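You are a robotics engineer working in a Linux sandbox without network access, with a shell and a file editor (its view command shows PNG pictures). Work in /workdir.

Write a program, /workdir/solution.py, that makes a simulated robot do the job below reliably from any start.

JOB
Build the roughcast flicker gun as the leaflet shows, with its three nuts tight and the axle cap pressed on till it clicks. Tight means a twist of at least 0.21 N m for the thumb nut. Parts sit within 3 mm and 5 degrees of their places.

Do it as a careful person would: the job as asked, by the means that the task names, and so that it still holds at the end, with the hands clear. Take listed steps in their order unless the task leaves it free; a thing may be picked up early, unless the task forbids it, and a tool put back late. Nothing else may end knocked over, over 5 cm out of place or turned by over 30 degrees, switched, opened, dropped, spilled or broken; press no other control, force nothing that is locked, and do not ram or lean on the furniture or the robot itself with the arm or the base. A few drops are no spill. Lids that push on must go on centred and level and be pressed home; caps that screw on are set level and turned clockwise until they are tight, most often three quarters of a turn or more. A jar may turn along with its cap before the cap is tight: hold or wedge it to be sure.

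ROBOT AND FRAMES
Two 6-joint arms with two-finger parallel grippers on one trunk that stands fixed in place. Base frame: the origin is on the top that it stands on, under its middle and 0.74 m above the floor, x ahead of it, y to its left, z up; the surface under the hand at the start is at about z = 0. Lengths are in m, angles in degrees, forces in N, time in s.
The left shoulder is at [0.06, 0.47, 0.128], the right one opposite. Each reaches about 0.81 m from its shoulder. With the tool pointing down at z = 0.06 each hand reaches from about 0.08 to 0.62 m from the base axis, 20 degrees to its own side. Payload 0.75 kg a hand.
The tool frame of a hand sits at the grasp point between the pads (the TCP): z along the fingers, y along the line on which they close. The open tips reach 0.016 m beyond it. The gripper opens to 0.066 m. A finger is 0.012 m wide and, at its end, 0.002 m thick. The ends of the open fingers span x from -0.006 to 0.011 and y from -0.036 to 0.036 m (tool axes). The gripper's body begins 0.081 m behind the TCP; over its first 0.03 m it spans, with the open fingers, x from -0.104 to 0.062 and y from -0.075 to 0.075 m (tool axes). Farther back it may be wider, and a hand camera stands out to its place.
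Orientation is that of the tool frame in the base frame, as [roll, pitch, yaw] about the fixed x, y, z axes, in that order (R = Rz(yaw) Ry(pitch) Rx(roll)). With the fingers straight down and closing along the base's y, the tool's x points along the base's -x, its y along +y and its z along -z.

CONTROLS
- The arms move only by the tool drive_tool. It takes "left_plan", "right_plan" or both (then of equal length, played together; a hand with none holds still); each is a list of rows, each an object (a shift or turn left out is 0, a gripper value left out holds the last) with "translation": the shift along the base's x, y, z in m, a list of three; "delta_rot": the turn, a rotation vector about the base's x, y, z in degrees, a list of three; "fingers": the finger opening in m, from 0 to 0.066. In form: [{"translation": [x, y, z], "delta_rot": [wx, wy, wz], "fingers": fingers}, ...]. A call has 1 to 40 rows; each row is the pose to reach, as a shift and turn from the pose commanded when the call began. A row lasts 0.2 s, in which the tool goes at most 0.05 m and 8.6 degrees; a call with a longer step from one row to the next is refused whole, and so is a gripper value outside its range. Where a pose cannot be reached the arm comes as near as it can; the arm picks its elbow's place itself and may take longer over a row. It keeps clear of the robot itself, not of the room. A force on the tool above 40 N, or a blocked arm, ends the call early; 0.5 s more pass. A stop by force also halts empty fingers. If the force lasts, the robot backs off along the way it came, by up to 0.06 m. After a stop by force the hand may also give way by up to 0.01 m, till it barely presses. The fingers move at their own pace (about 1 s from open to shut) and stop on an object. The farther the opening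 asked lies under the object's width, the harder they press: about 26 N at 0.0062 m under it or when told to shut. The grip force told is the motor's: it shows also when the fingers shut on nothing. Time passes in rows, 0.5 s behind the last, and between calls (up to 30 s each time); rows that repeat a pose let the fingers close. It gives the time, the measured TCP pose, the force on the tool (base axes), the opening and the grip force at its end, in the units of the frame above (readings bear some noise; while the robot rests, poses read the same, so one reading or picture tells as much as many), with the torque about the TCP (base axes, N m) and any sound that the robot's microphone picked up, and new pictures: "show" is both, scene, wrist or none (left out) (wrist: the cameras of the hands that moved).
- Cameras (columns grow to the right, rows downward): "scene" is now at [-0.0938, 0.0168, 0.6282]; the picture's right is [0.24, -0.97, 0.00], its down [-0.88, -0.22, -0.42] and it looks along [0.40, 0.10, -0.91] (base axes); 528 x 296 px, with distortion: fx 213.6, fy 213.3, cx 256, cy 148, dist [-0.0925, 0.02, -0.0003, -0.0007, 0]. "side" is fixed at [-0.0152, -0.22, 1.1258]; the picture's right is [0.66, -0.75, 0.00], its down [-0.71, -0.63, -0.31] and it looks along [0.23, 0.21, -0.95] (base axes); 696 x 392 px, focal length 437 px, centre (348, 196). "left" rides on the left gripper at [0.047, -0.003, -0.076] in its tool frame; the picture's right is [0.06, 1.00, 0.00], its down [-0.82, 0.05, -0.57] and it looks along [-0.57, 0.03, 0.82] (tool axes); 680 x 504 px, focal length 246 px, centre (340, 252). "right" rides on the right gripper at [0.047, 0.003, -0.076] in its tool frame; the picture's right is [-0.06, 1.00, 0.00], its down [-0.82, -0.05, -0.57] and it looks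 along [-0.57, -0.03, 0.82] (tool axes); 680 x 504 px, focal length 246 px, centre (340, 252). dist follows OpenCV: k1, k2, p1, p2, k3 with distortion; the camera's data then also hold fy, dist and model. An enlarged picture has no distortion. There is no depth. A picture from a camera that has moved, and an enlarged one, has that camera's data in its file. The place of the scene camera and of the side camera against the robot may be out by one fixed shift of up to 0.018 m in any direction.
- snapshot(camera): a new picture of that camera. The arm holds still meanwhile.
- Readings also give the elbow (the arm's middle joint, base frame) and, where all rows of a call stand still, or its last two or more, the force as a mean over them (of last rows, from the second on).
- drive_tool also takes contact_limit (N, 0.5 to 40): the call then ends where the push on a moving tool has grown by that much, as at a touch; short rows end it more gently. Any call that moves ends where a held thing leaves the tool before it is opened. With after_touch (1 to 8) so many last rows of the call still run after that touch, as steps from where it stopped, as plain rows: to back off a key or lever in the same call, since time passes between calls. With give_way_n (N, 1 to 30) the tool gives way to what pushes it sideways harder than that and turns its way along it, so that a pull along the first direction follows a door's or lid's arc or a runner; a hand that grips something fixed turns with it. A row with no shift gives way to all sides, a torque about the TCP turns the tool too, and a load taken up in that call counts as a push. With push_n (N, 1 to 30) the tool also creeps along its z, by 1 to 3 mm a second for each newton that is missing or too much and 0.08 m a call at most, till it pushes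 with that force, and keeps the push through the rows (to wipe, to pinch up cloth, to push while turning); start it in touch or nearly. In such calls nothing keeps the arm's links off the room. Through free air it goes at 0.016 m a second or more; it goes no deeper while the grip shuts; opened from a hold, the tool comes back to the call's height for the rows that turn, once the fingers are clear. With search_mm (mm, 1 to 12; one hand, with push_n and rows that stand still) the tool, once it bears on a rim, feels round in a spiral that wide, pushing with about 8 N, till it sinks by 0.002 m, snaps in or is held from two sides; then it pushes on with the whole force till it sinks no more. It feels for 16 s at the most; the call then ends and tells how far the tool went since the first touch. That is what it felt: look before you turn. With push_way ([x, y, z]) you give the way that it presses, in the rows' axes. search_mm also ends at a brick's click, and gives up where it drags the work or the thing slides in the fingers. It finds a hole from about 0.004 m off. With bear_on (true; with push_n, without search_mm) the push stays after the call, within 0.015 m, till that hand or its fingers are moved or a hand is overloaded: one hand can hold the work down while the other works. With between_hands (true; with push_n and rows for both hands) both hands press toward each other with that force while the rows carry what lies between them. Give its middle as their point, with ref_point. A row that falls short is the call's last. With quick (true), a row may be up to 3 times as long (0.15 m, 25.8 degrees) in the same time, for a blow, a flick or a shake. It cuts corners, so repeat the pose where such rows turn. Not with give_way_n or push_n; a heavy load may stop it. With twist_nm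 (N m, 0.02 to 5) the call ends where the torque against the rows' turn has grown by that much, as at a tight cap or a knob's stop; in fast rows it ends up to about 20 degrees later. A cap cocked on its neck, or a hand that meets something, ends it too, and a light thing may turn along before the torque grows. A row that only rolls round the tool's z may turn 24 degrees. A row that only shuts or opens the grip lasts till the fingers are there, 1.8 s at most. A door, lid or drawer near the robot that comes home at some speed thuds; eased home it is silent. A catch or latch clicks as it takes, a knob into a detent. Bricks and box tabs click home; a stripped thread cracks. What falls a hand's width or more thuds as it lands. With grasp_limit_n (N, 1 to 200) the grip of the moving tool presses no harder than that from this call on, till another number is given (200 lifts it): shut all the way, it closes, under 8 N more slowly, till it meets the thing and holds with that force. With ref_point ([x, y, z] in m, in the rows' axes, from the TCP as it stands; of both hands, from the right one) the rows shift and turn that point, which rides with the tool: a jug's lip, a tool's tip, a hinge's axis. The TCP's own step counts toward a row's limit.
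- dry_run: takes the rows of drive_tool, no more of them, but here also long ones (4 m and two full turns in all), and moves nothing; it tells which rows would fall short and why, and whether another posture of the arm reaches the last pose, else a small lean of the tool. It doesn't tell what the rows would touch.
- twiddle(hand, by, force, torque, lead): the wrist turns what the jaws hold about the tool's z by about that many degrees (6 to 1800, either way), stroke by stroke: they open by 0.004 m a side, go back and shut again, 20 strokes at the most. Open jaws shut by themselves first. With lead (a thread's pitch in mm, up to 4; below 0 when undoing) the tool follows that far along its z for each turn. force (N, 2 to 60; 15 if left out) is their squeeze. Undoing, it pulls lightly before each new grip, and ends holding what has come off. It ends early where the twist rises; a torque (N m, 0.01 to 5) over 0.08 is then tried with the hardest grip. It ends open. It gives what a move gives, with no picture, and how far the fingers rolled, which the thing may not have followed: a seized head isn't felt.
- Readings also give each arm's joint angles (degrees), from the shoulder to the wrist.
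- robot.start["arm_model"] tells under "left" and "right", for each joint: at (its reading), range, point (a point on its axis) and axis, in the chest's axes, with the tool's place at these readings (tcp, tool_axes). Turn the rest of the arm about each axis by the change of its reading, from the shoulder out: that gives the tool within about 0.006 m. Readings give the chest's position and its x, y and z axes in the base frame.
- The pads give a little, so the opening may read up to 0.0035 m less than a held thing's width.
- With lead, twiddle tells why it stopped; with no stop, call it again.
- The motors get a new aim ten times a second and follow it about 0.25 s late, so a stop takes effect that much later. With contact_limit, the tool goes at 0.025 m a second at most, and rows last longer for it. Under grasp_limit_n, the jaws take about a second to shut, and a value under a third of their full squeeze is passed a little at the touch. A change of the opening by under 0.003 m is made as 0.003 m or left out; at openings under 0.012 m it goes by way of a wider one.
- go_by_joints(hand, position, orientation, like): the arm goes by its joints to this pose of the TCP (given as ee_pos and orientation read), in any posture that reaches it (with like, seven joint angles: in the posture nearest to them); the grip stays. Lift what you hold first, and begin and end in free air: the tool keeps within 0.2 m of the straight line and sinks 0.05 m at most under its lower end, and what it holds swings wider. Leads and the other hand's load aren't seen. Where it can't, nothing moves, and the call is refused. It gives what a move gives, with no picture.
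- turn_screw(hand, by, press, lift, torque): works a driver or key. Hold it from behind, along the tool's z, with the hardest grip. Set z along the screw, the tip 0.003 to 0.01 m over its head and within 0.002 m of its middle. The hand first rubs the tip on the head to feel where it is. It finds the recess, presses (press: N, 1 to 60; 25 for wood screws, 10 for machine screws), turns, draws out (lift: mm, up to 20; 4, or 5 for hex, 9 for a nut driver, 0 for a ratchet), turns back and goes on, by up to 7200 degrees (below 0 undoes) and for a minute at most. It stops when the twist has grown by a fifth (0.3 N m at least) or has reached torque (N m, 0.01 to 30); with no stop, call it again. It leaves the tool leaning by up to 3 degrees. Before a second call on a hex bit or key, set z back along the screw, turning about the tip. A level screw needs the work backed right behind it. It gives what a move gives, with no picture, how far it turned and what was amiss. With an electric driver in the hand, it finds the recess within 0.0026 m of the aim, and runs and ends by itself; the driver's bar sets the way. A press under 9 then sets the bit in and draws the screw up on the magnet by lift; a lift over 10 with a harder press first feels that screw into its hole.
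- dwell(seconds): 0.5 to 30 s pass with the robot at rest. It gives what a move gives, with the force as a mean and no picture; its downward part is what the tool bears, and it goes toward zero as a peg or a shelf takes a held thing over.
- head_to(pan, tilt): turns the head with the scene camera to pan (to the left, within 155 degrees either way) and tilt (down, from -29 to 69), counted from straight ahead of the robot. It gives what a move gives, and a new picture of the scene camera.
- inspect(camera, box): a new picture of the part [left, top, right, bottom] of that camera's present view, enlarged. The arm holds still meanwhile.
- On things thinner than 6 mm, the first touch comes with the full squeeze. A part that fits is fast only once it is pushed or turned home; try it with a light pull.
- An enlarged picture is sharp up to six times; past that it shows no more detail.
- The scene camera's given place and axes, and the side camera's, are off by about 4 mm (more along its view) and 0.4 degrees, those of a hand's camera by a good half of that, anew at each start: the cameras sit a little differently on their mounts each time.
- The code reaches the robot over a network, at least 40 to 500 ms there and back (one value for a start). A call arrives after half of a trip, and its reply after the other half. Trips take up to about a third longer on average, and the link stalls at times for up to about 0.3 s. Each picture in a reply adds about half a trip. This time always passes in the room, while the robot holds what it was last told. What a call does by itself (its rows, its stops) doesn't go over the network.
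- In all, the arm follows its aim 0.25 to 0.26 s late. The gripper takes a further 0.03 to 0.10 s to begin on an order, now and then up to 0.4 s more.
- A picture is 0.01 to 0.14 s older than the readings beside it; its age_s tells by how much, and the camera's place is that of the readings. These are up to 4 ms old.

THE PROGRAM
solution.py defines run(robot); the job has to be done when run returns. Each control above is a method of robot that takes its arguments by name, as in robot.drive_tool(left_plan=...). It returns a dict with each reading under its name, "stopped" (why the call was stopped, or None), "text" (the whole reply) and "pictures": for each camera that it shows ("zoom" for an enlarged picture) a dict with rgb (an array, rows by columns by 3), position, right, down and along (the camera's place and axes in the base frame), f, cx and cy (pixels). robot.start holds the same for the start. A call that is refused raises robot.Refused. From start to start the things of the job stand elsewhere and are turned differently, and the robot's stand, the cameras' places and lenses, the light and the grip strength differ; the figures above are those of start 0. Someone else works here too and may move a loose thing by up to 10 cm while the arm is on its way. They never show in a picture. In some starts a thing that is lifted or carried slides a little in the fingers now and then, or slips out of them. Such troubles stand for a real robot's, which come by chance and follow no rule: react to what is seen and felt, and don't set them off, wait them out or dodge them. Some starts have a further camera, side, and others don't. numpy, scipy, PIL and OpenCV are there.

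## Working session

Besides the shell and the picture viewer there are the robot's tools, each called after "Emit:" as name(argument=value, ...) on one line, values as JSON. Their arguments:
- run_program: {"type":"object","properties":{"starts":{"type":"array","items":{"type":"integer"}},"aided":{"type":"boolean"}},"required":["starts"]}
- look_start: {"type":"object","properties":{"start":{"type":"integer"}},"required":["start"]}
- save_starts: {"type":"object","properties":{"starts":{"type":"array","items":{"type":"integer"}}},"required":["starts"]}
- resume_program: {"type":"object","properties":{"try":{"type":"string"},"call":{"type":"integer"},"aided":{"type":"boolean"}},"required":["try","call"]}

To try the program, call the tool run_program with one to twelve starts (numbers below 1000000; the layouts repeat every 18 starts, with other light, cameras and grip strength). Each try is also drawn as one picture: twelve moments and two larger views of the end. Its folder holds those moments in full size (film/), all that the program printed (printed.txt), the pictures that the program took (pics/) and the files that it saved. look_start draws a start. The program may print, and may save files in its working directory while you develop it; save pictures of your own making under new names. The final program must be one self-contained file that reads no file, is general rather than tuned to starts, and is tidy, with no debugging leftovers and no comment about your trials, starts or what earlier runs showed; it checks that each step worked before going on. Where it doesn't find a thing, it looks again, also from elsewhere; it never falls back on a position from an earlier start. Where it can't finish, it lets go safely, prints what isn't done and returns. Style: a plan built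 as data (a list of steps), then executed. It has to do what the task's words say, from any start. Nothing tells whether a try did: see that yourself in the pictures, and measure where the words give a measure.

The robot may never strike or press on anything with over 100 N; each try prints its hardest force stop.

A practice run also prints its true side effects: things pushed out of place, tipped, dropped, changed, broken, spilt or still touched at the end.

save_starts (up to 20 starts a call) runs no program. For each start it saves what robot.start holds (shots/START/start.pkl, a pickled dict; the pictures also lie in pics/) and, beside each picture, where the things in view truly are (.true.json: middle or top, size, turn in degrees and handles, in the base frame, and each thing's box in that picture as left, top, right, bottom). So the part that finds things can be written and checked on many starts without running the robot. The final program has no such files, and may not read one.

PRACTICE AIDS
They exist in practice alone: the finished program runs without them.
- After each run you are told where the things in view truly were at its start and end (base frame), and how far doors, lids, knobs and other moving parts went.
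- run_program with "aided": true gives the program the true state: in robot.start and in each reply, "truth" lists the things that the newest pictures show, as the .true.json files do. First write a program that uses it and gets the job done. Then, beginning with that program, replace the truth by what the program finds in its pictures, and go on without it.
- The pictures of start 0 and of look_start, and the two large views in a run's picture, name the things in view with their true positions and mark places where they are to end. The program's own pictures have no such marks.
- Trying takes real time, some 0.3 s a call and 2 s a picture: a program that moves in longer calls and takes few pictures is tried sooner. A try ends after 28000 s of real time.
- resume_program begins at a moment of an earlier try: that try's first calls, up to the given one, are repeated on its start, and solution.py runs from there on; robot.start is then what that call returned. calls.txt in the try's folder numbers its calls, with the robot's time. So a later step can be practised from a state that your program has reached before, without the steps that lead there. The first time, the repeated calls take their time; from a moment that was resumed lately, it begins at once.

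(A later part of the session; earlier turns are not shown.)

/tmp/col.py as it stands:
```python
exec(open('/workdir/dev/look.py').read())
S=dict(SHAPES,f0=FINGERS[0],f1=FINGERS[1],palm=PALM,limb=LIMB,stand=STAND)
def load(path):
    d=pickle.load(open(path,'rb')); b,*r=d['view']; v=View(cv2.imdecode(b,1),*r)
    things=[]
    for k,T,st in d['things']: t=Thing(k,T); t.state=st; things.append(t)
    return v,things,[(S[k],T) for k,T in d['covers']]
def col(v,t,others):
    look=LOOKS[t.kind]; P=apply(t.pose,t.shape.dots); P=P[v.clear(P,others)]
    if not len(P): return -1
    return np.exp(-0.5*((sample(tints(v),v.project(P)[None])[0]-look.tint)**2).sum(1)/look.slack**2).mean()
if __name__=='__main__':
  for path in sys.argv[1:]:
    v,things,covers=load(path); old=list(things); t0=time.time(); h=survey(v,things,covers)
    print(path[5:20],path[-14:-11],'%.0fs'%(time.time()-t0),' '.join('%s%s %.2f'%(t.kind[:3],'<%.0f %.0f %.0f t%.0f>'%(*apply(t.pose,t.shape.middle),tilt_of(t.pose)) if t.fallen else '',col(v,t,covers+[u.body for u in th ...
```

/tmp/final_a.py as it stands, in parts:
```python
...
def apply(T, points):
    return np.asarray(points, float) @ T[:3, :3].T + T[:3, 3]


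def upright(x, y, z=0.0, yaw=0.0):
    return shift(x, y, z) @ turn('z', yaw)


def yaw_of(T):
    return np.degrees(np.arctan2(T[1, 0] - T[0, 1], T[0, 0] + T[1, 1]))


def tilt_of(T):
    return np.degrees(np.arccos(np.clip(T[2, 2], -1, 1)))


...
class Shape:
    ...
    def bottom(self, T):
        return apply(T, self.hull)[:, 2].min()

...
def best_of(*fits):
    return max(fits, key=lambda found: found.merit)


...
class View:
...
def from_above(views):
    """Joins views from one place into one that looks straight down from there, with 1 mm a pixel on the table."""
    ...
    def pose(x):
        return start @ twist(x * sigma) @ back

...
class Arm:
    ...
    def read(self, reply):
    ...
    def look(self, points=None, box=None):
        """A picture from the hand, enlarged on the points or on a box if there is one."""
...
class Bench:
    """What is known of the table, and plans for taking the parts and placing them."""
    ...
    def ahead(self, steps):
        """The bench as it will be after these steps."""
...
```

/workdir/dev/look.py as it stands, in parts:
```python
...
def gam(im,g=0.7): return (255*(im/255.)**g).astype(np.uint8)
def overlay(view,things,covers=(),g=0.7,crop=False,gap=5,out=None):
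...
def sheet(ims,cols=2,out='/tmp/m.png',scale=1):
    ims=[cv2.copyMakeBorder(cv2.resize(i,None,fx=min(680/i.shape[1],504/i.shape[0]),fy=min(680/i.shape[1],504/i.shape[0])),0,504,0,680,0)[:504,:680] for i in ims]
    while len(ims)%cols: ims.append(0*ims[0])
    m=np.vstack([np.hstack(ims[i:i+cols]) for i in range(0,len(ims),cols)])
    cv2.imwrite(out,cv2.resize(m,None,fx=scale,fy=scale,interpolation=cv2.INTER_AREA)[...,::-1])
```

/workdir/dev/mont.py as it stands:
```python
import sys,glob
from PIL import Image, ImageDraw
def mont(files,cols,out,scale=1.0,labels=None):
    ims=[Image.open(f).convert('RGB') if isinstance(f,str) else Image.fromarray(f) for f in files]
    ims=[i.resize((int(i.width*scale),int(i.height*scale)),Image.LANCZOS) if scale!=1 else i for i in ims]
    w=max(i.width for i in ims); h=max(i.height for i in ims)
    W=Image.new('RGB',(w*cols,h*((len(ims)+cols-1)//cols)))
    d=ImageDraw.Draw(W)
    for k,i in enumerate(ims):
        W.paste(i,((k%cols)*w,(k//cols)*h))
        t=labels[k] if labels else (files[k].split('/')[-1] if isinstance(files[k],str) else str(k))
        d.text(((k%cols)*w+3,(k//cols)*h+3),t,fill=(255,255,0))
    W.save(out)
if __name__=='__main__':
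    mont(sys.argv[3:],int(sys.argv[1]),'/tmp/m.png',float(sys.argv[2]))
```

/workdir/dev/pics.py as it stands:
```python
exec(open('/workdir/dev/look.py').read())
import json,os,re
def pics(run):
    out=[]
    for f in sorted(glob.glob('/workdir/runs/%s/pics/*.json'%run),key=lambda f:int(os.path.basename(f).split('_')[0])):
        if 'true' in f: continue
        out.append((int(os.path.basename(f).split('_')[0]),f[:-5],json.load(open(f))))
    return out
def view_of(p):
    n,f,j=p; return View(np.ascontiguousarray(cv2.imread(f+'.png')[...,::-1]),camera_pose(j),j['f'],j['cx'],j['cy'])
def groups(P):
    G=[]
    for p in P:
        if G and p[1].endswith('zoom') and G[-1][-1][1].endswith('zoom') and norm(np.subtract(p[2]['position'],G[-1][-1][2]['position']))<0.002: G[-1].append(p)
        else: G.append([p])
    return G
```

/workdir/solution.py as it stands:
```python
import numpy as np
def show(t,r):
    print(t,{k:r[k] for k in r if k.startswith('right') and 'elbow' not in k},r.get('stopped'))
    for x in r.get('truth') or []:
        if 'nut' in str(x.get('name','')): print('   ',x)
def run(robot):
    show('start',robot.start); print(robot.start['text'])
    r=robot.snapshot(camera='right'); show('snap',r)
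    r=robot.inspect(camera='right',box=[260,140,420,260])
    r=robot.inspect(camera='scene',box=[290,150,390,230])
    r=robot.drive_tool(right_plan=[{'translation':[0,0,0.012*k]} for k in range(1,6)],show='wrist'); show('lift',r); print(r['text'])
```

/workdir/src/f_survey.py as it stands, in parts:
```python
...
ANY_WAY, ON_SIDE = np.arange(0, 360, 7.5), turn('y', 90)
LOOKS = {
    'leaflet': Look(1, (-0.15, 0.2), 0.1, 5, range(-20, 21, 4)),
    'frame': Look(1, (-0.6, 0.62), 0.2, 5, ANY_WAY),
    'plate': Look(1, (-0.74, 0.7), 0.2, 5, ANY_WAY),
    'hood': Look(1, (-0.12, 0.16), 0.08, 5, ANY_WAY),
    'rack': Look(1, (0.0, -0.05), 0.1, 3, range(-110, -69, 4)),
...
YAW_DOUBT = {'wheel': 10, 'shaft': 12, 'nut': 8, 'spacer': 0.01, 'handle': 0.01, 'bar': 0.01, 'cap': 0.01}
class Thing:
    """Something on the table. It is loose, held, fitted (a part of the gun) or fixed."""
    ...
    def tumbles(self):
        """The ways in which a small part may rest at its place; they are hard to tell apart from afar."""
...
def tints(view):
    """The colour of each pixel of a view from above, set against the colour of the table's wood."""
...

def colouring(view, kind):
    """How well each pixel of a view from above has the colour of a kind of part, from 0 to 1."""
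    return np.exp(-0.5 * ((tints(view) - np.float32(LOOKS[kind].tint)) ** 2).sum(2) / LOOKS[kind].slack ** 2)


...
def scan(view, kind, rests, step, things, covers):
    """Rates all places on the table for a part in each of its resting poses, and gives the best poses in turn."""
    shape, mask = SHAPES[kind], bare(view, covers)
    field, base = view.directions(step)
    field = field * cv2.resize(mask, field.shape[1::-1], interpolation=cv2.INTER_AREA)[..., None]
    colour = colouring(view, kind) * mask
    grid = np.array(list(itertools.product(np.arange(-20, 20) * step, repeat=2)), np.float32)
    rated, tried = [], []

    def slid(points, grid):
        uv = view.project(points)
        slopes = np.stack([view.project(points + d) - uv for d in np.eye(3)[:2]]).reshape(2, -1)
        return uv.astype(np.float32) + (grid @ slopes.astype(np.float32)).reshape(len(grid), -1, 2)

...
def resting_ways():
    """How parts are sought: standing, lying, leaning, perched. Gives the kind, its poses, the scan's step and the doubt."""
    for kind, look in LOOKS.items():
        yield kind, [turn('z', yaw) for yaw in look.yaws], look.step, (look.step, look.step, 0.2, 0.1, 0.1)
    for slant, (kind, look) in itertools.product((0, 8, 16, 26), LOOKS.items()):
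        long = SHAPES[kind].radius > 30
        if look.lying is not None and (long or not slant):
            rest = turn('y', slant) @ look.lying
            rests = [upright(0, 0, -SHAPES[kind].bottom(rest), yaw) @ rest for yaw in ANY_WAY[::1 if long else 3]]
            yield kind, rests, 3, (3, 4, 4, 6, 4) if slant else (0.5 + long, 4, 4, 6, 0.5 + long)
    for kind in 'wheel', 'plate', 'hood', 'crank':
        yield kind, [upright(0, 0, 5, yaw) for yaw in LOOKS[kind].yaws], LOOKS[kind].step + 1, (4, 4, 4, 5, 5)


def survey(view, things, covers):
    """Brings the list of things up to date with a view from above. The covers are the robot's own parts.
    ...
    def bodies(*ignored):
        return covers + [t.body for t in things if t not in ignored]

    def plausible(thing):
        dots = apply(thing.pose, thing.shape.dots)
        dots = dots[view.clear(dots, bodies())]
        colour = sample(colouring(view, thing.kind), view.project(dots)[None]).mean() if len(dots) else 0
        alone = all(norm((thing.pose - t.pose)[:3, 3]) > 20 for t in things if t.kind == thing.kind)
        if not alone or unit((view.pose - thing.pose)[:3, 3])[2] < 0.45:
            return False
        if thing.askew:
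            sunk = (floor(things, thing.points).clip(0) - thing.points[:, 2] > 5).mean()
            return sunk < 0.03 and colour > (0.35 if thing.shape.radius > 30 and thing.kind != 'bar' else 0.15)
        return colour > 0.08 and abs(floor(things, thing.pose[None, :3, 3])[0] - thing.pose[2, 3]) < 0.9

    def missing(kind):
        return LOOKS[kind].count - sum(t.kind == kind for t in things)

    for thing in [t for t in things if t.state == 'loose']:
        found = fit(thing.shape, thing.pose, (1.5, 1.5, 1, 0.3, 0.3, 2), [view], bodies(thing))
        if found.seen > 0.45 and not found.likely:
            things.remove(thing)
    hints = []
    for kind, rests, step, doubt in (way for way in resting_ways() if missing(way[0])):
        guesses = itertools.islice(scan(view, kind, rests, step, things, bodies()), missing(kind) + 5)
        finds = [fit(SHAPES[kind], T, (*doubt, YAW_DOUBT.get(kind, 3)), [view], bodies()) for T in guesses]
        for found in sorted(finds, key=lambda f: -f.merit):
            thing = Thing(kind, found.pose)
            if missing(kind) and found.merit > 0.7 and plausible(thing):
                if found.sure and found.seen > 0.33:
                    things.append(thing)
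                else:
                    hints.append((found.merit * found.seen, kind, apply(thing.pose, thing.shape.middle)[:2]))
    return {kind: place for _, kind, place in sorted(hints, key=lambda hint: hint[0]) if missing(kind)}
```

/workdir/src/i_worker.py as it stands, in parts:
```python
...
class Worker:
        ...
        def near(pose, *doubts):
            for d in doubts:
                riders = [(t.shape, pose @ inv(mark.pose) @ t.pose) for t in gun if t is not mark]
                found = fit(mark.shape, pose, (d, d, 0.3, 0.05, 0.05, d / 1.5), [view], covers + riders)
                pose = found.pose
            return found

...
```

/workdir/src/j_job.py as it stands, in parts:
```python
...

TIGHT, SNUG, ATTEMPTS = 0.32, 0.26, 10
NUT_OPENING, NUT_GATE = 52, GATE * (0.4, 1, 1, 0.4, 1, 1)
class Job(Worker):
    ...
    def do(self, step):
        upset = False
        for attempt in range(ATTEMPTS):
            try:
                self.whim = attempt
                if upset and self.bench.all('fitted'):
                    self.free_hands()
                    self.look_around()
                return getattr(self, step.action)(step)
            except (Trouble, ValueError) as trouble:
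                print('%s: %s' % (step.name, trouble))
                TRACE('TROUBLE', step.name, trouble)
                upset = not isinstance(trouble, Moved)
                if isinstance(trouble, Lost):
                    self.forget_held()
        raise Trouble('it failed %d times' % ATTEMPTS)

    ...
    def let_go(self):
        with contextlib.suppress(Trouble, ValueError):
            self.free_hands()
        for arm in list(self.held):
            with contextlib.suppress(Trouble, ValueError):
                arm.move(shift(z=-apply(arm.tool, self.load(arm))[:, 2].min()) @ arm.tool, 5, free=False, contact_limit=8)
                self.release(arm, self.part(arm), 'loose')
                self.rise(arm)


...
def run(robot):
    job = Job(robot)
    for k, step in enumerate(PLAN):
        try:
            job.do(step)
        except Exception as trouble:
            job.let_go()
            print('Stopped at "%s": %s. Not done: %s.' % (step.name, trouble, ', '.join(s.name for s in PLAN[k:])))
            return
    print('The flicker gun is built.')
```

Emit:
resume_program(try="043_start90", call=706, aided=true)

```text
start 90: the program ran to its end; ended at 1240 s after 4 calls; force stops 0; side effects: none; picture: runs/044_start90/film.png
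truly, at the start (base frame, m): flicker gun frame middle [0.3, 0.055, 0.085], turned -80.0 degrees; square shaft middle [0.265, 0.46, 0.092], turned -90.0 degrees; spring comb wheel middle [0.014, 0.123, 0.009], turned -3.0 degrees; nylon spacer middle [0.026, -0.197, 0.006], turned 177.0 degrees; spring comb wheel middle [0.18, 0.32, 0.009], turned -14.0 degrees; nylon spacer middle [0.353, -0.371, 0.006], turned 126.0 degrees; spring comb wheel middle [0.115, -0.074, 0.009], turned 174.0 degrees; nylon spacer middle [0.61, -0.384, 0.006], turned 81.0 degrees; spring comb wheel middle [0.219, -0.25, 0.009], turned -98.0 degrees; flicker bar middle [0.33, 0.46, 0.07], turned -90.0 degrees; wooden carrying handle middle [0.378, 0.436, 0.07], turned 104.0 degrees; curved hood middle [0.379, -0.23, 0.056], turned -90.0 degrees; upper side plate middle [0.38, 0.294, 0.013], turned -94.0 degrees; crank middle [0.439, 0.009, 0.025], turned -86.0 degrees; thumb nut middle [0.146, 0.095, 0.007], turned 65.0 degrees; thumb nut middle [0.236, -0.146, 0.007], turned -145.0 degrees
truly, at the end (base frame, m): flicker gun frame middle [0.3, 0.056, 0.085], turned -80.0 degrees; square shaft middle [0.297, 0.05, 0.082], turned -170.0 degrees; spring comb wheel middle [0.297, 0.051, 0.046], turned 11.0 degrees; nylon spacer middle [0.297, 0.051, 0.091], turned 52.0 degrees; spring comb wheel middle [0.296, 0.05, 0.106], turned 100.0 degrees; nylon spacer middle [0.297, 0.05, 0.061], turned 55.0 degrees; spring comb wheel middle [0.297, 0.051, 0.016], turned -170.0 degrees; nylon spacer middle [0.297, 0.051, 0.031], turned 115.0 degrees; spring comb wheel middle [0.297, 0.051, 0.076], turned -80.0 degrees; flicker bar middle [0.319, -0.007, 0.06], turned -164.0 degrees; wooden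 carrying handle middle [0.356, 0.146, 0.06], turned 62.0 degrees; curved hood middle [0.297, 0.039, 0.06], turned -80.0 degrees; upper side plate middle [0.301, 0.057, 0.13], turned -80.0 degrees; crank middle [0.18, 0.181, 0.025], turned -36.0 degrees; thumb nut middle [0.357, 0.147, 0.128], turned 115.0 degrees; thumb nut middle [0.192, -0.172, 0.007], turned 100.0 degrees
right_ee_pos: [0.1953, -0.16, 0.0203]
right_orientation: [179.7, 0.1, -37.4]
right_contact_force: [0.1, 2.9, 9.3]
right_mean force: [-0.13, 1.89, 5.63]
right_ft_torque: [-0.16, -0.01, -0.07]
right_width: 0.0271
right_finger_force: 33.2
right_joint angles: [66.3, 9.8, 0.0, 120.3, 0.2, 50.2, -76.4]
right_elbow: [0.104, -0.3689, 0.413]
right joints allow a turn about the tool's z of: [250.0, -100.0]
chest position: [0.0001, -0.0002, 0.128]
chest axes: [[1.0, 0.0, 0.0001], [0.0, 1.0, -0.0001], [-0.0001, 0.0001, 1.0]]
head pan, tilt: [5.1, 62.0]
snap {} None
    {'name': 'thumb nut', 'centre': [0.357, 0.147, 0.128], 'size': [0.028, 0.028, 0.014], 'yaw': 115.0, 'tilt': 0, 'foot_top_z': [0.121, 0.135]}
    {'name': 'thumb nut', 'centre': [0.197, -0.162, 0.007], 'size': [0.028, 0.028, 0.014], 'yaw': 100.0, 'tilt': 0, 'foot_top_z': [0.0, 0.014]}
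lift {'right_ee_pos': [0.1925, -0.1669, 0.0697], 'right_orientation': [178.1, -0.3, -37.4], 'right_contact_force': [0.3, 0.3, 0.8], 'right_ft_torque': [-0.06, 0.01, -0.02], 'right_width': 0.0, 'right_finger_force': 22.6, 'right_joint angles': [66.3, 4.0, 0.0, 116.9, 0.2, 61.1, -76.4], "right joints allow a turn about the tool's z of": [250.0, -90.0]} stopped in row 5 (right hand): the held thing left the tool; the commanded pose is now the measured one
    {'name': 'thumb nut', 'centre': [0.357, 0.147, 0.128], 'size': [0.028, 0.028, 0.014], 'yaw': 115.0, 'tilt': 0, 'foot_top_z': [0.121, 0.135]}
    {'name': 'thumb nut', 'centre': [0.192, -0.172, 0.007], 'size': [0.028, 0.028, 0.014], 'yaw': 100.0, 'tilt': 0, 'foot_top_z': [0.0, 0.014]}
time_s: 1239.9
left_ee_pos: [0.2612, 0.3682, 0.305]
left_orientation: [-176.1, -0.8, 157.7]
left_contact_force: [0.4, -0.1, 0.8]
left_ft_torque: [-0.02, -0.04, -0.02]
left_width: 0.0389
left_finger_force: 0.1
left_joint angles: [23.4, -23.0, 0.0, 98.2, 4.1, 105.6, 2.1]
left_elbow: [0.0032, 0.4951, 0.427]
right_ee_pos: [0.1925, -0.1669, 0.0697]
right_orientation: [178.1, -0.3, -37.4]
right_contact_force: [0.3, 0.3, 0.8]
right_ft_torque: [-0.06, 0.01, -0.02]
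right_width: 0.0
right_finger_force: 22.6
right_joint angles: [66.3, 4.0, 0.0, 116.9, 0.2, 61.1, -76.4]
right_elbow: [0.0921, -0.3971, 0.4231]
right joints allow a turn about the tool's z of: [250.0, -90.0]
chest position: [0.0001, -0.0002, 0.128]
chest axes: [[1.0, 0.0, 0.0], [0.0, 1.0, 0.0], [0.0, 0.0, 1.0]]
head pan, tilt: [5.1, 62.0]
stopped in row 5 (right hand): the held thing left the tool; the commanded pose is now the measured one
```

```bash
cd /workdir; cp /tmp/final_a.py solution.py; ls runs/044_start90/pics; python3 - <<'E'
exec(open('/workdir/dev/look.py').read())
fs=sorted(glob.glob('/workdir/runs/044_start90/pics/*.png'))[-4:]
print(fs)
sheet([gam(cv2.imread(f)[...,::-1]) for f in fs])
E
```

```text
760_right.json
760_right.png
761_zoom.json
761_zoom.png
762_zoom.json
762_zoom.png
763_right.json
763_right.png
['/workdir/runs/044_start90/pics/760_right.png', '/workdir/runs/044_start90/pics/761_zoom.png', '/workdir/runs/044_start90/pics/762_zoom.png', '/workdir/runs/044_start90/pics/763_right.png']
```

View /tmp/m.png

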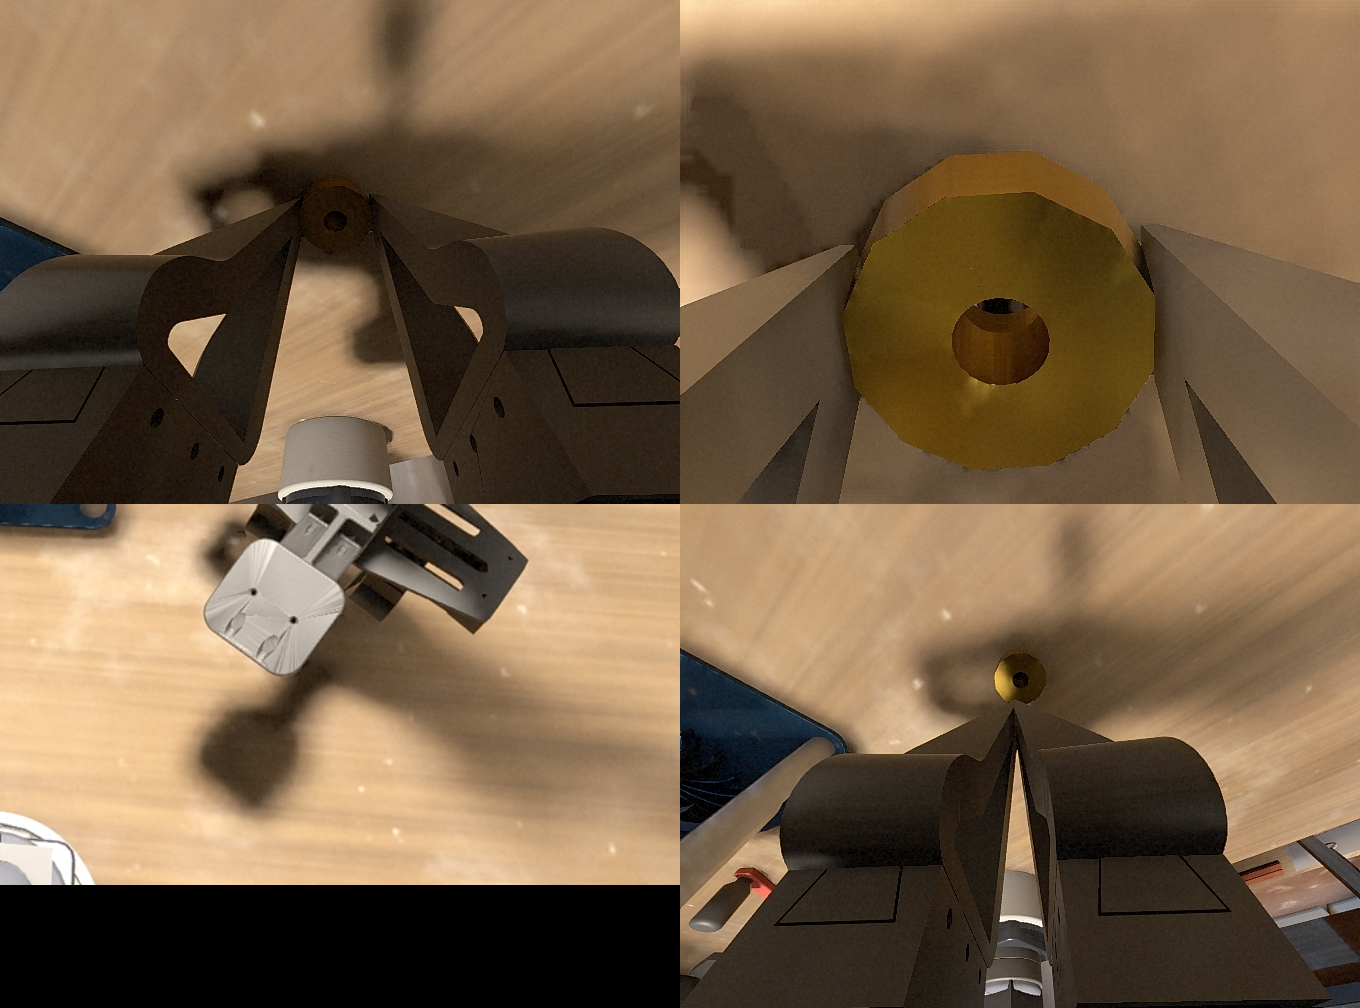

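```bash
cd /workdir; cat > solution.py <<'E'
import numpy as np
def show(t,r):
    print(t,r.get('time_s'),[r.get('right_'+k) for k in ('ee_pos','width','finger_force')],r.get('stopped'),[(x['centre'],x['tilt']) for x in r.get('truth') or [] if 'nut' in x['name'] and x['centre'][2]<0.11])
def run(robot):
    for k in range(10):
        r=robot.drive_tool(right_plan=[{'translation':[0,0,0.007]}],show='wrist'); show('lift',r)
        if r['stopped']: break
E
```

```text
(no output)
```

Emit:
resume_program(try="043_start90", call=706, aided=true)

```text
start 90: the program ran to its end; ended at 1246 s after 10 calls; force stops 0; side effects: fg nut1 is still touched; picture: runs/045_start90/film.png
truly, at the start (base frame, m): flicker gun frame middle [0.3, 0.055, 0.085], turned -80.0 degrees; square shaft middle [0.265, 0.46, 0.092], turned -90.0 degrees; spring comb wheel middle [0.014, 0.123, 0.009], turned -3.0 degrees; nylon spacer middle [0.026, -0.197, 0.006], turned 177.0 degrees; spring comb wheel middle [0.18, 0.32, 0.009], turned -14.0 degrees; nylon spacer middle [0.353, -0.371, 0.006], turned 126.0 degrees; spring comb wheel middle [0.115, -0.074, 0.009], turned 174.0 degrees; nylon spacer middle [0.61, -0.384, 0.006], turned 81.0 degrees; spring comb wheel middle [0.219, -0.25, 0.009], turned -98.0 degrees; flicker bar middle [0.33, 0.46, 0.07], turned -90.0 degrees; wooden carrying handle middle [0.378, 0.436, 0.07], turned 104.0 degrees; curved hood middle [0.379, -0.23, 0.056], turned -90.0 degrees; upper side plate middle [0.38, 0.294, 0.013], turned -94.0 degrees; crank middle [0.439, 0.009, 0.025], turned -86.0 degrees; thumb nut middle [0.146, 0.095, 0.007], turned 65.0 degrees; thumb nut middle [0.236, -0.146, 0.007], turned -145.0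 degrees
truly, at the end (base frame, m): flicker gun frame middle [0.3, 0.056, 0.085], turned -80.0 degrees; square shaft middle [0.297, 0.05, 0.082], turned -170.0 degrees; spring comb wheel middle [0.297, 0.051, 0.046], turned 11.0 degrees; spring comb wheel middle [0.297, 0.051, 0.016], turned -170.0 degrees; wooden carrying handle middle [0.356, 0.146, 0.06], turned 62.0 degrees; curved hood middle [0.297, 0.039, 0.06], turned -80.0 degrees; upper side plate middle [0.301, 0.057, 0.13], turned -80.0 degrees; crank middle [0.18, 0.181, 0.025], turned -36.0 degrees; thumb nut middle [0.357, 0.147, 0.128], turned 115.0 degrees; thumb nut middle [0.194, -0.168, 0.064], turned 100.0 degrees; thumb nut middle [0.37, 0.043, 0.128], turned -93.0 degrees; axle cap middle [0.464, -0.361, 0.008], turned 116.0 degrees; long plaster leaf middle [0.255, -0.56, 0.01], turned 0.0 degrees; flicker gun leaflet middle [0.576, -0.005, 0.133], turned -90.0 degrees; long plaster leaf middle [0.395, -0.56, 0.01], turned 0.0 degrees
lift 1238.0 [[0.1939, -0.1629, 0.0203], 0.0271, 33.2] None [([0.195, -0.165, 0.007], 1)]
lift 1238.9 [[0.1926, -0.166, 0.0249], 0.0271, 32.7] None [([0.194, -0.168, 0.012], 1)]
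lift 1239.8 [[0.1918, -0.1683, 0.0299], 0.0271, 33.7] None [([0.193, -0.17, 0.017], 2)]
lift 1240.7 [[0.192, -0.1685, 0.0364], 0.0271, 32.9] None [([0.193, -0.17, 0.023], 2)]
lift 1241.6 [[0.1919, -0.1686, 0.0439], 0.0271, 33.4] None [([0.193, -0.171, 0.031], 2)]
lift 1242.5 [[0.1921, -0.1681, 0.0512], 0.0271, 32.8] None [([0.193, -0.17, 0.038], 2)]
lift 1243.5 [[0.192, -0.1681, 0.0572], 0.0271, 32.7] None [([0.193, -0.17, 0.044], 2)]
lift 1244.4 [[0.1925, -0.1676, 0.0641], 0.0271, 33.3] None [([0.193, -0.169, 0.051], 2)]
lift 1245.3 [[0.1926, -0.1669, 0.0706], 0.0271, 32.9] None [([0.194, -0.169, 0.057], 2)]
lift 1246.2 [[0.1929, -0.1663, 0.0771], 0.0271, 33.3] None [([0.194, -0.168, 0.064], 2)]
```

```bash
cd /workdir; cp /tmp/final_a.py solution.py; cat runs/045_start90/printed.txt
```

```text
lift 1238.0 [[0.1939, -0.1629, 0.0203], 0.0271, 33.2] None [([0.195, -0.165, 0.007], 1)]
lift 1238.9 [[0.1926, -0.166, 0.0249], 0.0271, 32.7] None [([0.194, -0.168, 0.012], 1)]
lift 1239.8 [[0.1918, -0.1683, 0.0299], 0.0271, 33.7] None [([0.193, -0.17, 0.017], 2)]
lift 1240.7 [[0.192, -0.1685, 0.0364], 0.0271, 32.9] None [([0.193, -0.17, 0.023], 2)]
lift 1241.6 [[0.1919, -0.1686, 0.0439], 0.0271, 33.4] None [([0.193, -0.171, 0.031], 2)]
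lift 1242.5 [[0.1921, -0.1681, 0.0512], 0.0271, 32.8] None [([0.193, -0.17, 0.038], 2)]
lift 1243.5 [[0.192, -0.1681, 0.0572], 0.0271, 32.7] None [([0.193, -0.17, 0.044], 2)]
lift 1244.4 [[0.1925, -0.1676, 0.0641], 0.0271, 33.3] None [([0.193, -0.169, 0.051], 2)]
lift 1245.3 [[0.1926, -0.1669, 0.0706], 0.0271, 32.9] None [([0.194, -0.169, 0.057], 2)]
lift 1246.2 [[0.1929, -0.1663, 0.0771], 0.0271, 33.3] None [([0.194, -0.168, 0.064], 2)]
```

```bash
cd /workdir; cp -r src /tmp/src_043; python3 - <<'E'
p='src/f_survey.py'; s=open(p).read()
s=s.replace('''def colouring(view, kind):
    """How well each pixel of a view from above has the colour of a kind of part, from 0 to 1."""
    return np.exp(-0.5 * ((tints(view) - np.float32(LOOKS[kind].tint)) ** 2).sum(2) / LOOKS[kind].slack ** 2)
''','''def colouring(view, kind, pose):
    """How well each pixel of a view from above has the colour of a kind of part, from 0 to 1.

    A nut's level faces glint; on its rim it shows the same brass as the bar.
    """
    look = LOOKS['bar' if kind == 'nut' and tilt_of(pose) > 45 and tilt_of(pose) < 135 else kind]
    return np.exp(-0.5 * ((tints(view) - np.float32(look.tint)) ** 2).sum(2) / look.slack ** 2)
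'''.replace("tilt_of(pose) > 45 and tilt_of(pose) < 135","45 < tilt_of(pose) < 135"))
s=s.replace("colour = colouring(view, kind) * mask","colour = colouring(view, kind, rests[0]) * mask")
s=s.replace("colouring(view, thing.kind), view","colouring(view, thing.kind, thing.pose), view")
open(p,'w').write(s)
E
cat > /tmp/a5.py <<'E'
exec(open('/workdir/dev/pics.py').read())
def gun(v):
    rests=[upright(0,0,117,y) for y in ANY_WAY]
    f=best_of(*[fit(SHAPES['plate'],T,(5,5,3,.3,.3,4),[v],[]) for T in itertools.islice(scan(v,'plate',rests,5,[],STANDS),3)])
    return f
def scene(run,first,nskip=1):
    G=groups(pics(run)); g=[g for g in G if g[0][0]==first][0]
    return from_above([view_of(p) for p in g[nskip:]])
if __name__=='__main__':
  for run,first in (('043_start92',830),('043_start90',895)):
    v=scene(run,first)
    F={'043_start92':None,'043_start90':upright(297,50.5,0,-80)}[run]
    for step in (2,3):
      for every in (2,3):
        rest=LOOKS['nut'].lying
        rests=[upright(0,0,-SHAPES['nut'].bottom(rest),yaw)@rest for yaw in ANY_WAY[::every]]
        t=time.time()
        print(run,step,every,[(apply(T,SHAPES['nut'].middle)[:2].round(),round(fit(SHAPES['nut'],T,(.5,4,4,6,.5,8),[v],[]).merit,2)) for T in itertools.islice(scan(v,'nut',rests,step,[],STANDS),6)],'%.1f'%(time.time()-t))
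E
python3 /tmp/a5.py
```

```text
043_start92 2 2 [(array([364., 116.]), np.float64(0.84)), (array([560., 120.]), np.float64(0.91)), (array([538., 192.]), np.float64(0.79)), (array([568., 198.]), np.float64(0.5)), (array([572., 120.]), np.float64(0.53)), (array([454.,  40.]), np.float64(0.97))] 1.3
043_start92 2 3 [(array([362., 116.]), np.float64(0.81)), (array([560., 120.]), np.float64(0.91)), (array([454.,  40.]), np.float64(0.97)), (array([572., 134.]), np.float64(0.6)), (array([170.,  50.]), np.float64(1.15)), (array([570., 120.]), np.float64(0.54))] 0.8
043_start92 3 2 [(array([366., 117.]), np.float64(0.78)), (array([561., 120.]), np.float64(0.9)), (array([546., -75.]), np.float64(0.59)), (array([597.,  66.]), np.float64(0.82)), (array([552.,  63.]), np.float64(0.78)), (array([447.,  24.]), np.float64(0.57))] 0.6
043_start92 3 3 [(array([366., 117.]), np.float64(0.78)), (array([561., 120.]), np.float64(0.9)), (array([546., -75.]), np.float64(0.59)), (array([597.,  66.]), np.float64(0.82)), (array([552.,  63.]), np.float64(0.78)), (array([447.,  24.]), np.float64(0.57))] 0.4
043_start90 2 2 [(array([518., 118.]), np.float64(0.58)), (array([506., 116.]), np.float64(0.82)), (array([404.,  68.]), np.float64(0.5)), (array([ 180., -190.]), np.float64(1.06)), (array([394., 168.]), np.float64(0.79)), (array([492.,  44.]), np.float64(0.66))] 1.4
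043_start90 2 3 [(array([518., 118.]), np.float64(0.58)), (array([ 180., -190.]), np.float64(1.06)), (array([344., 152.]), np.float64(0.4)), (array([492.,  44.]), np.float64(0.66)), (array([472., 172.]), np.float64(0.62)), (array([390., 156.]), np.float64(0.58))] 0.9
043_start90 3 2 [(array([345., 153.]), np.float64(0.53)), (array([519., 117.]), np.float64(0.61)), (array([288., 120.]), np.float64(0.58)), (array([294., 135.]), np.float64(0.31)), (array([561.,  66.]), np.float64(0.79)), (array([474., 171.]), np.float64(0.66))] 0.8
043_start90 3 3 [(array([300., 138.]), np.float64(0.42)), (array([333., 156.]), np.float64(0.35)), (array([561.,  66.]), np.float64(0.79)), (array([474., 171.]), np.float64(0.63)), (array([534., 120.]), np.float64(0.59)), (array([492.,  45.]), np.float64(0.67))] 0.5
```

```bash
cd /workdir; python3 - <<'E'
p='src/f_survey.py'; s=open(p).read()
s=s.replace("yield kind, rests, 3, (3, 4, 4, 6, 4) if slant","yield kind, rests, 2 + long, (3, 4, 4, 6, 4) if slant")
s=s.replace('''    for thing in [t for t in things if t.state == 'loose']:
        found = fit(thing.shape, thing.pose, (1.5''','''    def settle(kind, guess, doubt):
        """Fits a part; a small one that fits only fairly is tried in its other ways to lie."""
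        shape, doubt = SHAPES[kind], (*doubt, YAW_DOUBT.get(kind, 3))
        found = fit(shape, guess, doubt, [view], bodies())
        thing = Thing(kind, found.pose)
        ways = thing.tumbles() if thing.fallen and found.merit > 0.6 and plausible(thing) else []
        return best_of(found, *(fit(shape, T, doubt, [view], bodies()) for T in ways if 45 < tilt_of(T) < 135))

    for thing in [t for t in things if t.state == 'loose']:
        found = fit(thing.shape, thing.pose, (1.5''')
s=s.replace('''        finds = [fit(SHAPES[kind], T, (*doubt, YAW_DOUBT.get(kind, 3)), [view], bodies()) for T in guesses]
        for found in sorted(finds, key=lambda f: -f.merit):
''','''        for found in sorted((settle(kind, T, doubt) for T in guesses), key=lambda f: -f.merit):
''')
open(p,'w').write(s)
E
cat > /tmp/a6.py <<'E'
exec(open('/workdir/dev/pics.py').read())
def gun(v):
    best=None
    rests=[upright(0,0,117,y) for y in ANY_WAY]
    for T in itertools.islice(scan(v,'plate',rests,5,[],STANDS),3):
        f=fit(SHAPES['plate'],T,(5,5,3,.3,.3,4),[v],[]); f=fit(SHAPES['plate'],f.pose,(2,2,3,.3,.3,2),[v],[])
        if best is None or f.merit>best.merit: best=f
    return best
for run,first in (('043_start92',830),('043_start90',895)):
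    G=groups(pics(run)); g=[g for g in G if g[0][0]==first][0]
    v=from_above([view_of(p) for p in g[1:]])
    f=gun(v); print(run,f.merit,f.pose[:3,3],yaw_of(f.pose))
    b=Bench([], [Thing('post',np.eye(4)),Thing('frame',upright(*f.pose[:2,3],0,yaw_of(f.pose)))],None)
    b=b.ahead([s for s in PLAN[:23] if s.action=='mount'])
    base=b.things
    survey(v,base,STANDS); print([(t.kind,apply(t.pose,t.shape.middle).round()) for t in base if t.state!='fitted'])
    base=[t for t in base if not(t.kind=='nut' and t.state=='loose')]
    pickle.dump([(t.kind,t.pose,t.state) for t in base],open('/tmp/base_%s.pkl'%run,'wb'))
    k=0
    for g in G:
        if g[0][0]<first or len(g) not in (4,24,34): continue
        k+=1
        if k>13: break
        v=from_above([view_of(p) for p in g[(len(g)>4):]])
        things=list(base); t0=time.time(); h=survey(v,things,STANDS)
        print('  ',g[0][0],len(g),v.pose[:3,3].round(),[(t.kind,apply(t.pose,t.shape.middle).round(),round(tilt_of(t.pose)),np.degrees(np.arctan2(t.pose[1,2],t.pose[0,2])).round()) for t in things if t not in base],h,'%.0f'%(time.time()-t0))
E
python3 /tmp/a6.py
```

```text
043_start92 1.2983234895889098 [343.8   33.47 108.48] -92.3621488863532
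[('post', array([-49.,   0., 250.])), ('leaflet', array([ 594., -422.,  128.])), ('rack', array([373., 455.,  22.])), ('cap', array([814.,  83.,   8.])), ('nut', array([171.,  51.,  13.]))]
   830 24 [-87.   6. 632.] [('nut', array([171.,  51.,  13.]), 90, np.float64(-180.0))] {} 3
   857 4 [ 46. -25. 287.] [('nut', array([164.,  70.,  13.]), 90, np.float64(-179.0))] {} 3
   863 4 [ 429. -151.  268.] [('crank', array([487.,  93.,  33.]), 5, np.float64(-104.0))] {'cap': array([634.79,  78.75])} 11
   870 4 [340. 303. 282.] [] {'cap': array([634.84, 146.1 ])} 8
   876 4 [559. 320. 264.] [('crank', array([474.,  65.,  32.]), 3, np.float64(74.0))] {'cap': array([ 683.08, -136.07])} 9
   884 4 [ 550. -386.  266.] [] {} 2
   890 4 [ 275. -214.  283.] [('nut', array([165.,  85.,  12.]), 95, np.float64(14.0))] {'crank': array([496.69, 101.04])} 4
   897 4 [222. 285. 283.] [('nut', array([166.,  45.,  16.]), 84, np.float64(169.0)), ('cap', array([664.,  91.,  10.]), 90, np.float64(167.0))] {} 9
   905 4 [ 314. -452.  281.] [] {} 11
   912 4 [124. 470. 282.] [] {} 7
   919 4 [  42. -263.  285.] [] {} 3
   925 24 [-87.   6. 632.] [('nut', array([171.,  51.,  13.]), 90, np.float64(-180.0))] {} 3
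   952 4 [ 45. -28. 287.] [('nut', array([164.,  71.,  13.]), 90, np.float64(-179.0))] {} 3
043_start90 1.2267010351478551 [306.39  43.65 114.51] -80.15587637205739
[('post', array([-49.,   0., 250.])), ('rack', array([335., 448.,  22.])), ('crank', array([187., 173.,  25.])), ('cap', array([ 472., -369.,    8.])), ('nut', array([ 181., -190.,   13.]))]
   895 34 [-87.   6. 632.] [('nut', array([ 181., -190.,   13.]), 90, np.float64(46.0))] {'leaflet': array([ 569.65, -225.52])} 3
   931 4 [ 272. -218.  284.] [('crank', array([197., 174.,  25.]), 0, np.float64(105.0))] {'nut': array([ 180.98, -181.61])} 4Traceback (most recent call last):
  File "/tmp/a6.py", line 25, in <module>
    things=list(base); t0=time.time(); h=survey(v,things,STANDS)
                                         ~~~~~~^^^^^^^^^^^^^^^^^
  File "/workdir/src/f_survey.py", line 193, in survey
    for found in sorted((settle(kind, T, doubt) for T in guesses), key=lambda f: -f.merit):
                 ~~~~~~^^^^^^^^^^^^^^^^^^^^^^^^^^^^^^^^^^^^^^^^^^^^^^^^^^^^^^^^^^^^^^^^^^^
  File "/workdir/src/f_survey.py", line 193, in <genexpr>
    for found in sorted((settle(kind, T, doubt) for T in guesses), key=lambda f: -f.merit):
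                                                         ^^^^^^^
  File "/workdir/src/f_survey.py", line 128, in scan
    points, ways = shape.contour(apply(inv(T), view.pose[:3, 3]), shape.radius / 9)
                   ~~~~~~~~~~~~~^^^^^^^^^^^^^^^^^^^^^^^^^^^^^^^^^^^^^^^^^^^^^^^^^^^
  File "/workdir/src/a_geometry.py", line 201, in contour
    s = np.arange(spacing / 2, total[-1], spacing)
                               ~~~~~^^^^
IndexError: index -1 is out of bounds for axis 0 with size 0
```

```bash
cd /workdir; sed -n 130,205p src/a_geometry.py
```

```text
        for k, rings in enumerate(lofts):
            a = np.array(rings, float)
            b, d = np.roll(a, -1, 1), np.roll(a, -1, 0)
            q = np.stack([a, b, np.roll(b, -1, 0), d], 2)
            n = unit(np.cross(q[:, :, 2] - q[:, :, 0], q[:, :, 3] - q[:, :, 1]))
            quads.append(q.reshape(-1, 4, 3))
            if drawn is None or k < drawn:
                for axis, other in ((0, b), (1, d)):
                    ends.append(np.stack([a, other], 2).reshape(-1, 2, 3))
                    sides.append(np.stack([n, np.roll(n, 1, axis)], 2).reshape(-1, 2, 3))
        count = sum(map(len, quads[:drawn]))
        quads, ends, sides = map(np.concatenate, (quads, ends, sides))
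        area = np.cross(quads[:, 2] - quads[:, 0], quads[:, 3] - quads[:, 1])
        real = norm(area, axis=1) > 1e-6
        self.quads, self.normals = quads[real], unit(area[real])
        bend = (sides[:, 0] * sides[:, 1]).sum(1)
        real = (norm(ends[:, 1] - ends[:, 0], axis=1) > 1e-3) & (norm(sides, axis=2).min(1) > 0.5) & (bend < 0.99999)
        self.ends, self.sides, self.sharp = ends[real], sides[real], bend[real] < 0.8
        corners = self.quads.reshape(-1, 3)
        self.low, self.high = corners.min(0), corners.max(0)
        self.middle = (self.low + self.high) / 2
        self.radius = norm(corners - self.middle, axis=1).max()
        self.hull = corners[ConvexHull(corners).vertices]
        size = norm(area, axis=1) * (np.arange(len(area)) < count)
        faces = quads[np.searchsorted(np.cumsum(size), (np.arange(40) + 0.5) / 40 * size.sum())]
        self.dots = (faces * np.random.default_rng(0).dirichlet((3, 3, 3, 3), 40)[..., None]).sum(1)
        self.gap, self._skin = gap, None

    @property
    def skin(self):
        """Points spread over the surface."""
        if self._skin is None:
            points, gap = [], self.gap
            for a, b, c, d in self.quads:
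                u = np.linspace(0, 1, 2 + int(max(norm(b - a), norm(c - d)) / gap * 1.5))[:, None, None]
                v = np.linspace(0, 1, 2 + int(max(norm(d - a), norm(c - b)) / gap * 1.5))[None, :, None]
                points.append(((a + (b - a) * u) * (1 - v) + (d + (c - d) * u) * v).reshape(-1, 3))
            points = np.concatenate(points)
            self._skin = points[np.unique(np.round(points / gap), axis=0, return_index=True)[1]]
        return self._skin

    def bottom(self, T):
        return apply(T, self.hull)[:, 2].min()

    def hides(self, eye, points, slack=0.6):
        """Which points lie behind the body, seen from the eye (both in the body's frame)."""
        rays = points - eye
        reach = norm(rays, axis=1)
        rays = rays / reach[:, None]
        along = rays @ (self.middle - eye)
        near = (norm(self.middle - eye) ** 2 - along ** 2 < self.radius ** 2) & (along - self.radius < reach)
        hidden = np.zeros(len(points), bool)
        if near.any():
            q = self.quads - eye
            depth = (q[:, 0] * self.normals).sum(1)
            front = depth < 0
            q, d = q[front], rays[near].astype(np.float32)
            planes = (self.normals[front] / depth[front, None]).astype(np.float32)
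            hit = (d * (reach[near, None] - slack).astype(np.float32)) @ planes.T > 1
            for k in range(4):
                hit &= d @ unit(np.cross(q[:, k], q[:, (k + 1) % 4])).T.astype(np.float32) <= 0
            hidden[near] = hit.any(1)
        return hidden

    def contour(self, eye, spacing):
        """Points and directions along the edges and outlines that face the eye (in the body's frame)."""
        facing = ((eye - self.ends[:, :1]) * self.sides).sum(2) > 0
        ends = self.ends[(facing.any(1) & self.sharp) | (facing[:, 0] != facing[:, 1])]
        span = ends[:, 1] - ends[:, 0]
        seen = norm(np.cross(span, unit(ends.mean(1) - eye)), axis=1) + 1e-9
        total = np.cumsum(seen)
        s = np.arange(spacing / 2, total[-1], spacing)
        k = np.searchsorted(total, s)
        points = ends[k, 1] - span[k] * ((total[k] - s) / seen[k])[:, None]
        keep = ~self.hides(eye, points)
        return points[keep], unit(span[k][keep])
```

```bash
cd /workdir; python3 - <<'E'
p='src/a_geometry.py'; s=open(p).read()
s=s.replace("s = np.arange(spacing / 2, total[-1], spacing)","s = np.arange(spacing / 2, total.max(initial=0), spacing)")
open(p,'w').write(s)
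p='src/f_survey.py'; s=open(p).read()
s=s.replace('''shape.radius / 9)
            edges =''','''shape.radius / 9)
            if len(points) < 8:
                continue
            edges =''')
s=s.replace('''        shape, doubt = SHAPES[kind], (*doubt, YAW_DOUBT.get(kind, 3))
        found = fit(shape, guess, doubt, [view], bodies())
        thing = Thing(kind, found.pose)
        ways = thing.tumbles() if thing.fallen and found.merit > 0.6 and plausible(thing) else []
        return best_of(found, *(fit(shape, T, doubt, [view], bodies()) for T in ways if 45 < tilt_of(T) < 135))
''','''        def near(pose):
            return fit(SHAPES[kind], pose, (*doubt, YAW_DOUBT.get(kind, 3)), [view], bodies())

        found = near(guess)
        thing = Thing(kind, found.pose)
        ways = thing.tumbles() if thing.fallen and found.merit > 0.6 and plausible(thing) else []
        return best_of(found, *(near(near(T).pose) for T in ways if 45 < tilt_of(T) < 135))
''').replace('"""Fits a part; a small one that fits only fairly is tried in its other ways to lie."""','"""Fits a part; a small one on its side is tried in all the ways that it may point."""')
open(p,'w').write(s)
p='src/j_job.py'; s=open(p).read()
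s=s.replace("TIGHT, SNUG, ATTEMPTS = 0.32, 0.26, 10","TIGHT, SNUG, ATTEMPTS = 0.32, 0.26, 16")
s=s.replace("self.whim = attempt\n","self.whim = min(attempt, 8)\n")
s=s.replace("except (Trouble, ValueError) as trouble:","except Exception as trouble:")
s=s.replace("contextlib.suppress(Trouble, ValueError)","contextlib.suppress(Exception)")
open(p,'w').write(s)
E
python3 /tmp/a6.py 2>&1 | tail -16
cat > /tmp/reg.py <<'E'
import sys
src=sys.argv[1]
code=open('/tmp/col.py').read().split("def col")[0].replace("exec(open('/workdir/dev/look.py').read())","exec(open('/workdir/dev/look.py').read().replace('/workdir/src',src))")
exec(code)
cv2.setNumThreads(1)
for path in sorted(glob.glob('/workdir/runs/04[02]_start*/sights/*survey.pkl')):
    d=pickle.load(open(path,'rb'))
    if all(sum(k==kind for k,_,_ in d['things'])==LOOKS[kind].count for kind in('nut','spacer','cap')): continue
    v,things,covers=load(path); old=list(things); t0=time.time(); h=survey(v,things,covers)
    print(path[14:25],path[-14:-11],' '.join('%s<%.0f %.0f t%.0f>'%(t.kind[:3],*np.round(apply(t.pose,t.shape.middle)[:2]/5)*5,round(tilt_of(t.pose)/10)*10) for t in things if t not in old and t.kind in('nut','spacer','cap')),{k:(p/10).round() for k,p in h.items() if k in('nut','spacer','cap')},flush=True)
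E
(OMP_NUM_THREADS=1 OPENBLAS_NUM_THREADS=1 python3 /tmp/reg.py /tmp/src_043 > /tmp/reg_old.txt 2>&1 &) ; OMP_NUM_THREADS=1 OPENBLAS_NUM_THREADS=1 timeout 480 python3 /tmp/reg.py /workdir/src > /tmp/reg_new.txt 2>&1; wc -l /tmp/reg_*.txt
```

```text
   952 4 [ 45. -28. 287.] [('nut', array([164.,  71.,  13.]), 90, np.float64(-179.0))] {} 3
043_start90 1.2267010351478551 [306.39  43.65 114.51] -80.15587637205739
[('post', array([-49.,   0., 250.])), ('rack', array([335., 448.,  22.])), ('crank', array([187., 173.,  25.])), ('cap', array([ 472., -369.,    8.])), ('nut', array([ 184., -187.,   13.]))]
   895 34 [-87.   6. 632.] [('nut', array([ 184., -187.,   13.]), 87, np.float64(-133.0))] {'leaflet': array([ 569.65, -225.52])} 4
   931 4 [ 272. -218.  284.] [('crank', array([197., 174.,  25.]), 0, np.float64(105.0))] {'nut': array([ 181.08, -181.98])} 4
   939 4 [478. 314. 265.] [] {'leaflet': array([559.52, -22.69]), 'cap': array([554.64,  37.15])} 7
   946 4 [ 252. -380.  283.] [('cap', array([ 463., -374.,    8.]), 0, np.float64(31.0))] {'nut': array([ 183.77, -181.55])} 6
   952 4 [ 554. -312.  263.] [] {'leaflet': array([648.59, 121.72])} 2
   958 4 [ 348. -139.  284.] [] {} 2
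   964 4 [209. -53. 283.] [] {} 2
   972 4 [553. 318. 265.] [] {} 6
   978 4 [284. 343. 280.] [] {'leaflet': array([566.1, -87. ]), 'nut': array([192.63,  94.71]), 'cap': array([190.71,  90.07])} 9
   985 4 [ 119. -471.  282.] [('cap', array([ 463., -378.,    8.]), 0, np.float64(23.0))] {} 2
   992 4 [120. 466. 279.] [] {'leaflet': array([376.36, 142.23]), 'crank': array([203.88, 131.19])} 4
   998 34 [-87.   6. 632.] [('nut', array([ 184., -187.,   13.]), 88, np.float64(-131.0))] {'leaflet': array([568.64, -12.9 ])} 4
   1035 4 [ 271. -217.  282.] [('crank', array([198., 174.,  25.]), 0, np.float64(111.0))] {'nut': array([ 180.77, -181.57])} 4
Still running in the background as job /tmp/bash_jobs.1000/373335322567 (pid 12310).
```

```bash
cd /workdir; sleep 20; wc -l /tmp/reg_*.txt; pgrep -f reg.py; n=$(wc -l < /tmp/reg_new.txt); diff <(head -$n /tmp/reg_old.txt) /tmp/reg_new.txt | cut -c1-200
```

```text
  25 /tmp/reg_new.txt
  33 /tmp/reg_old.txt
  58 total
12320
3,4c3,4
< 040_start61 001 spa<380 -490 t0> spa<280 -385 t0> spa<95 -140 t0> nut<35 90 t0> nut<15 -115 t0> nut<115 -30 t0> {'cap': array([ 35., -57.])}
< 040_start61 010  {'cap': array([66., 80.])}
---
> 040_start61 001 spa<380 -490 t0> spa<280 -385 t0> spa<95 -140 t0> nut<35 90 t0> nut<15 -115 t0> nut<115 -30 t0> {'cap': array([ 44., -56.])}
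> 040_start61 010  {'cap': array([67., 79.])}
13c13
< 040_start66 021  {'spacer': array([ 34., -45.])}
---
> 040_start66 021 spa<475 -590 t90> {}
```

```bash
cd /workdir; pkill -f reg.py; grep -n "survey\|TROUBLE" runs/040_start66/trace.txt | cut -c1-260 | sed -n 2,12p; cat > /tmp/a7.py <<'E'
exec(open('/tmp/col.py').read().split("def col")[0])
v,things,covers=load('/workdir/runs/040_start66/sights/021_survey.pkl'); old=list(things); t0=time.time(); h=survey(v,things,covers); print(time.time()-t0,v.pose[:3,3])
t=[t for t in things if t not in old][0]; f=fit(t.shape,t.pose,(.5,.5,.5,.5,.5,.1),[v],covers); print(f.score,f.firm,f.seen)
sheet([gam(v.rgb),overlay(v,[t.body],crop=True,gap=2)])
E
python3 /tmp/a7.py
```

```text
56:165 281s survey#21 gone new missing ['spacer']
124:265 475s TROUBLE fourth wheel the wheel is not where it was
126:284 484s survey#48 gone new (wheel <290.5 -172.3 0.0 y68.9 t0.0>) missing []
7.917387247085571 [-70.03   5.12 633.01]
0.524225650386492 0.4839908175018427 1.0018722810199836
```

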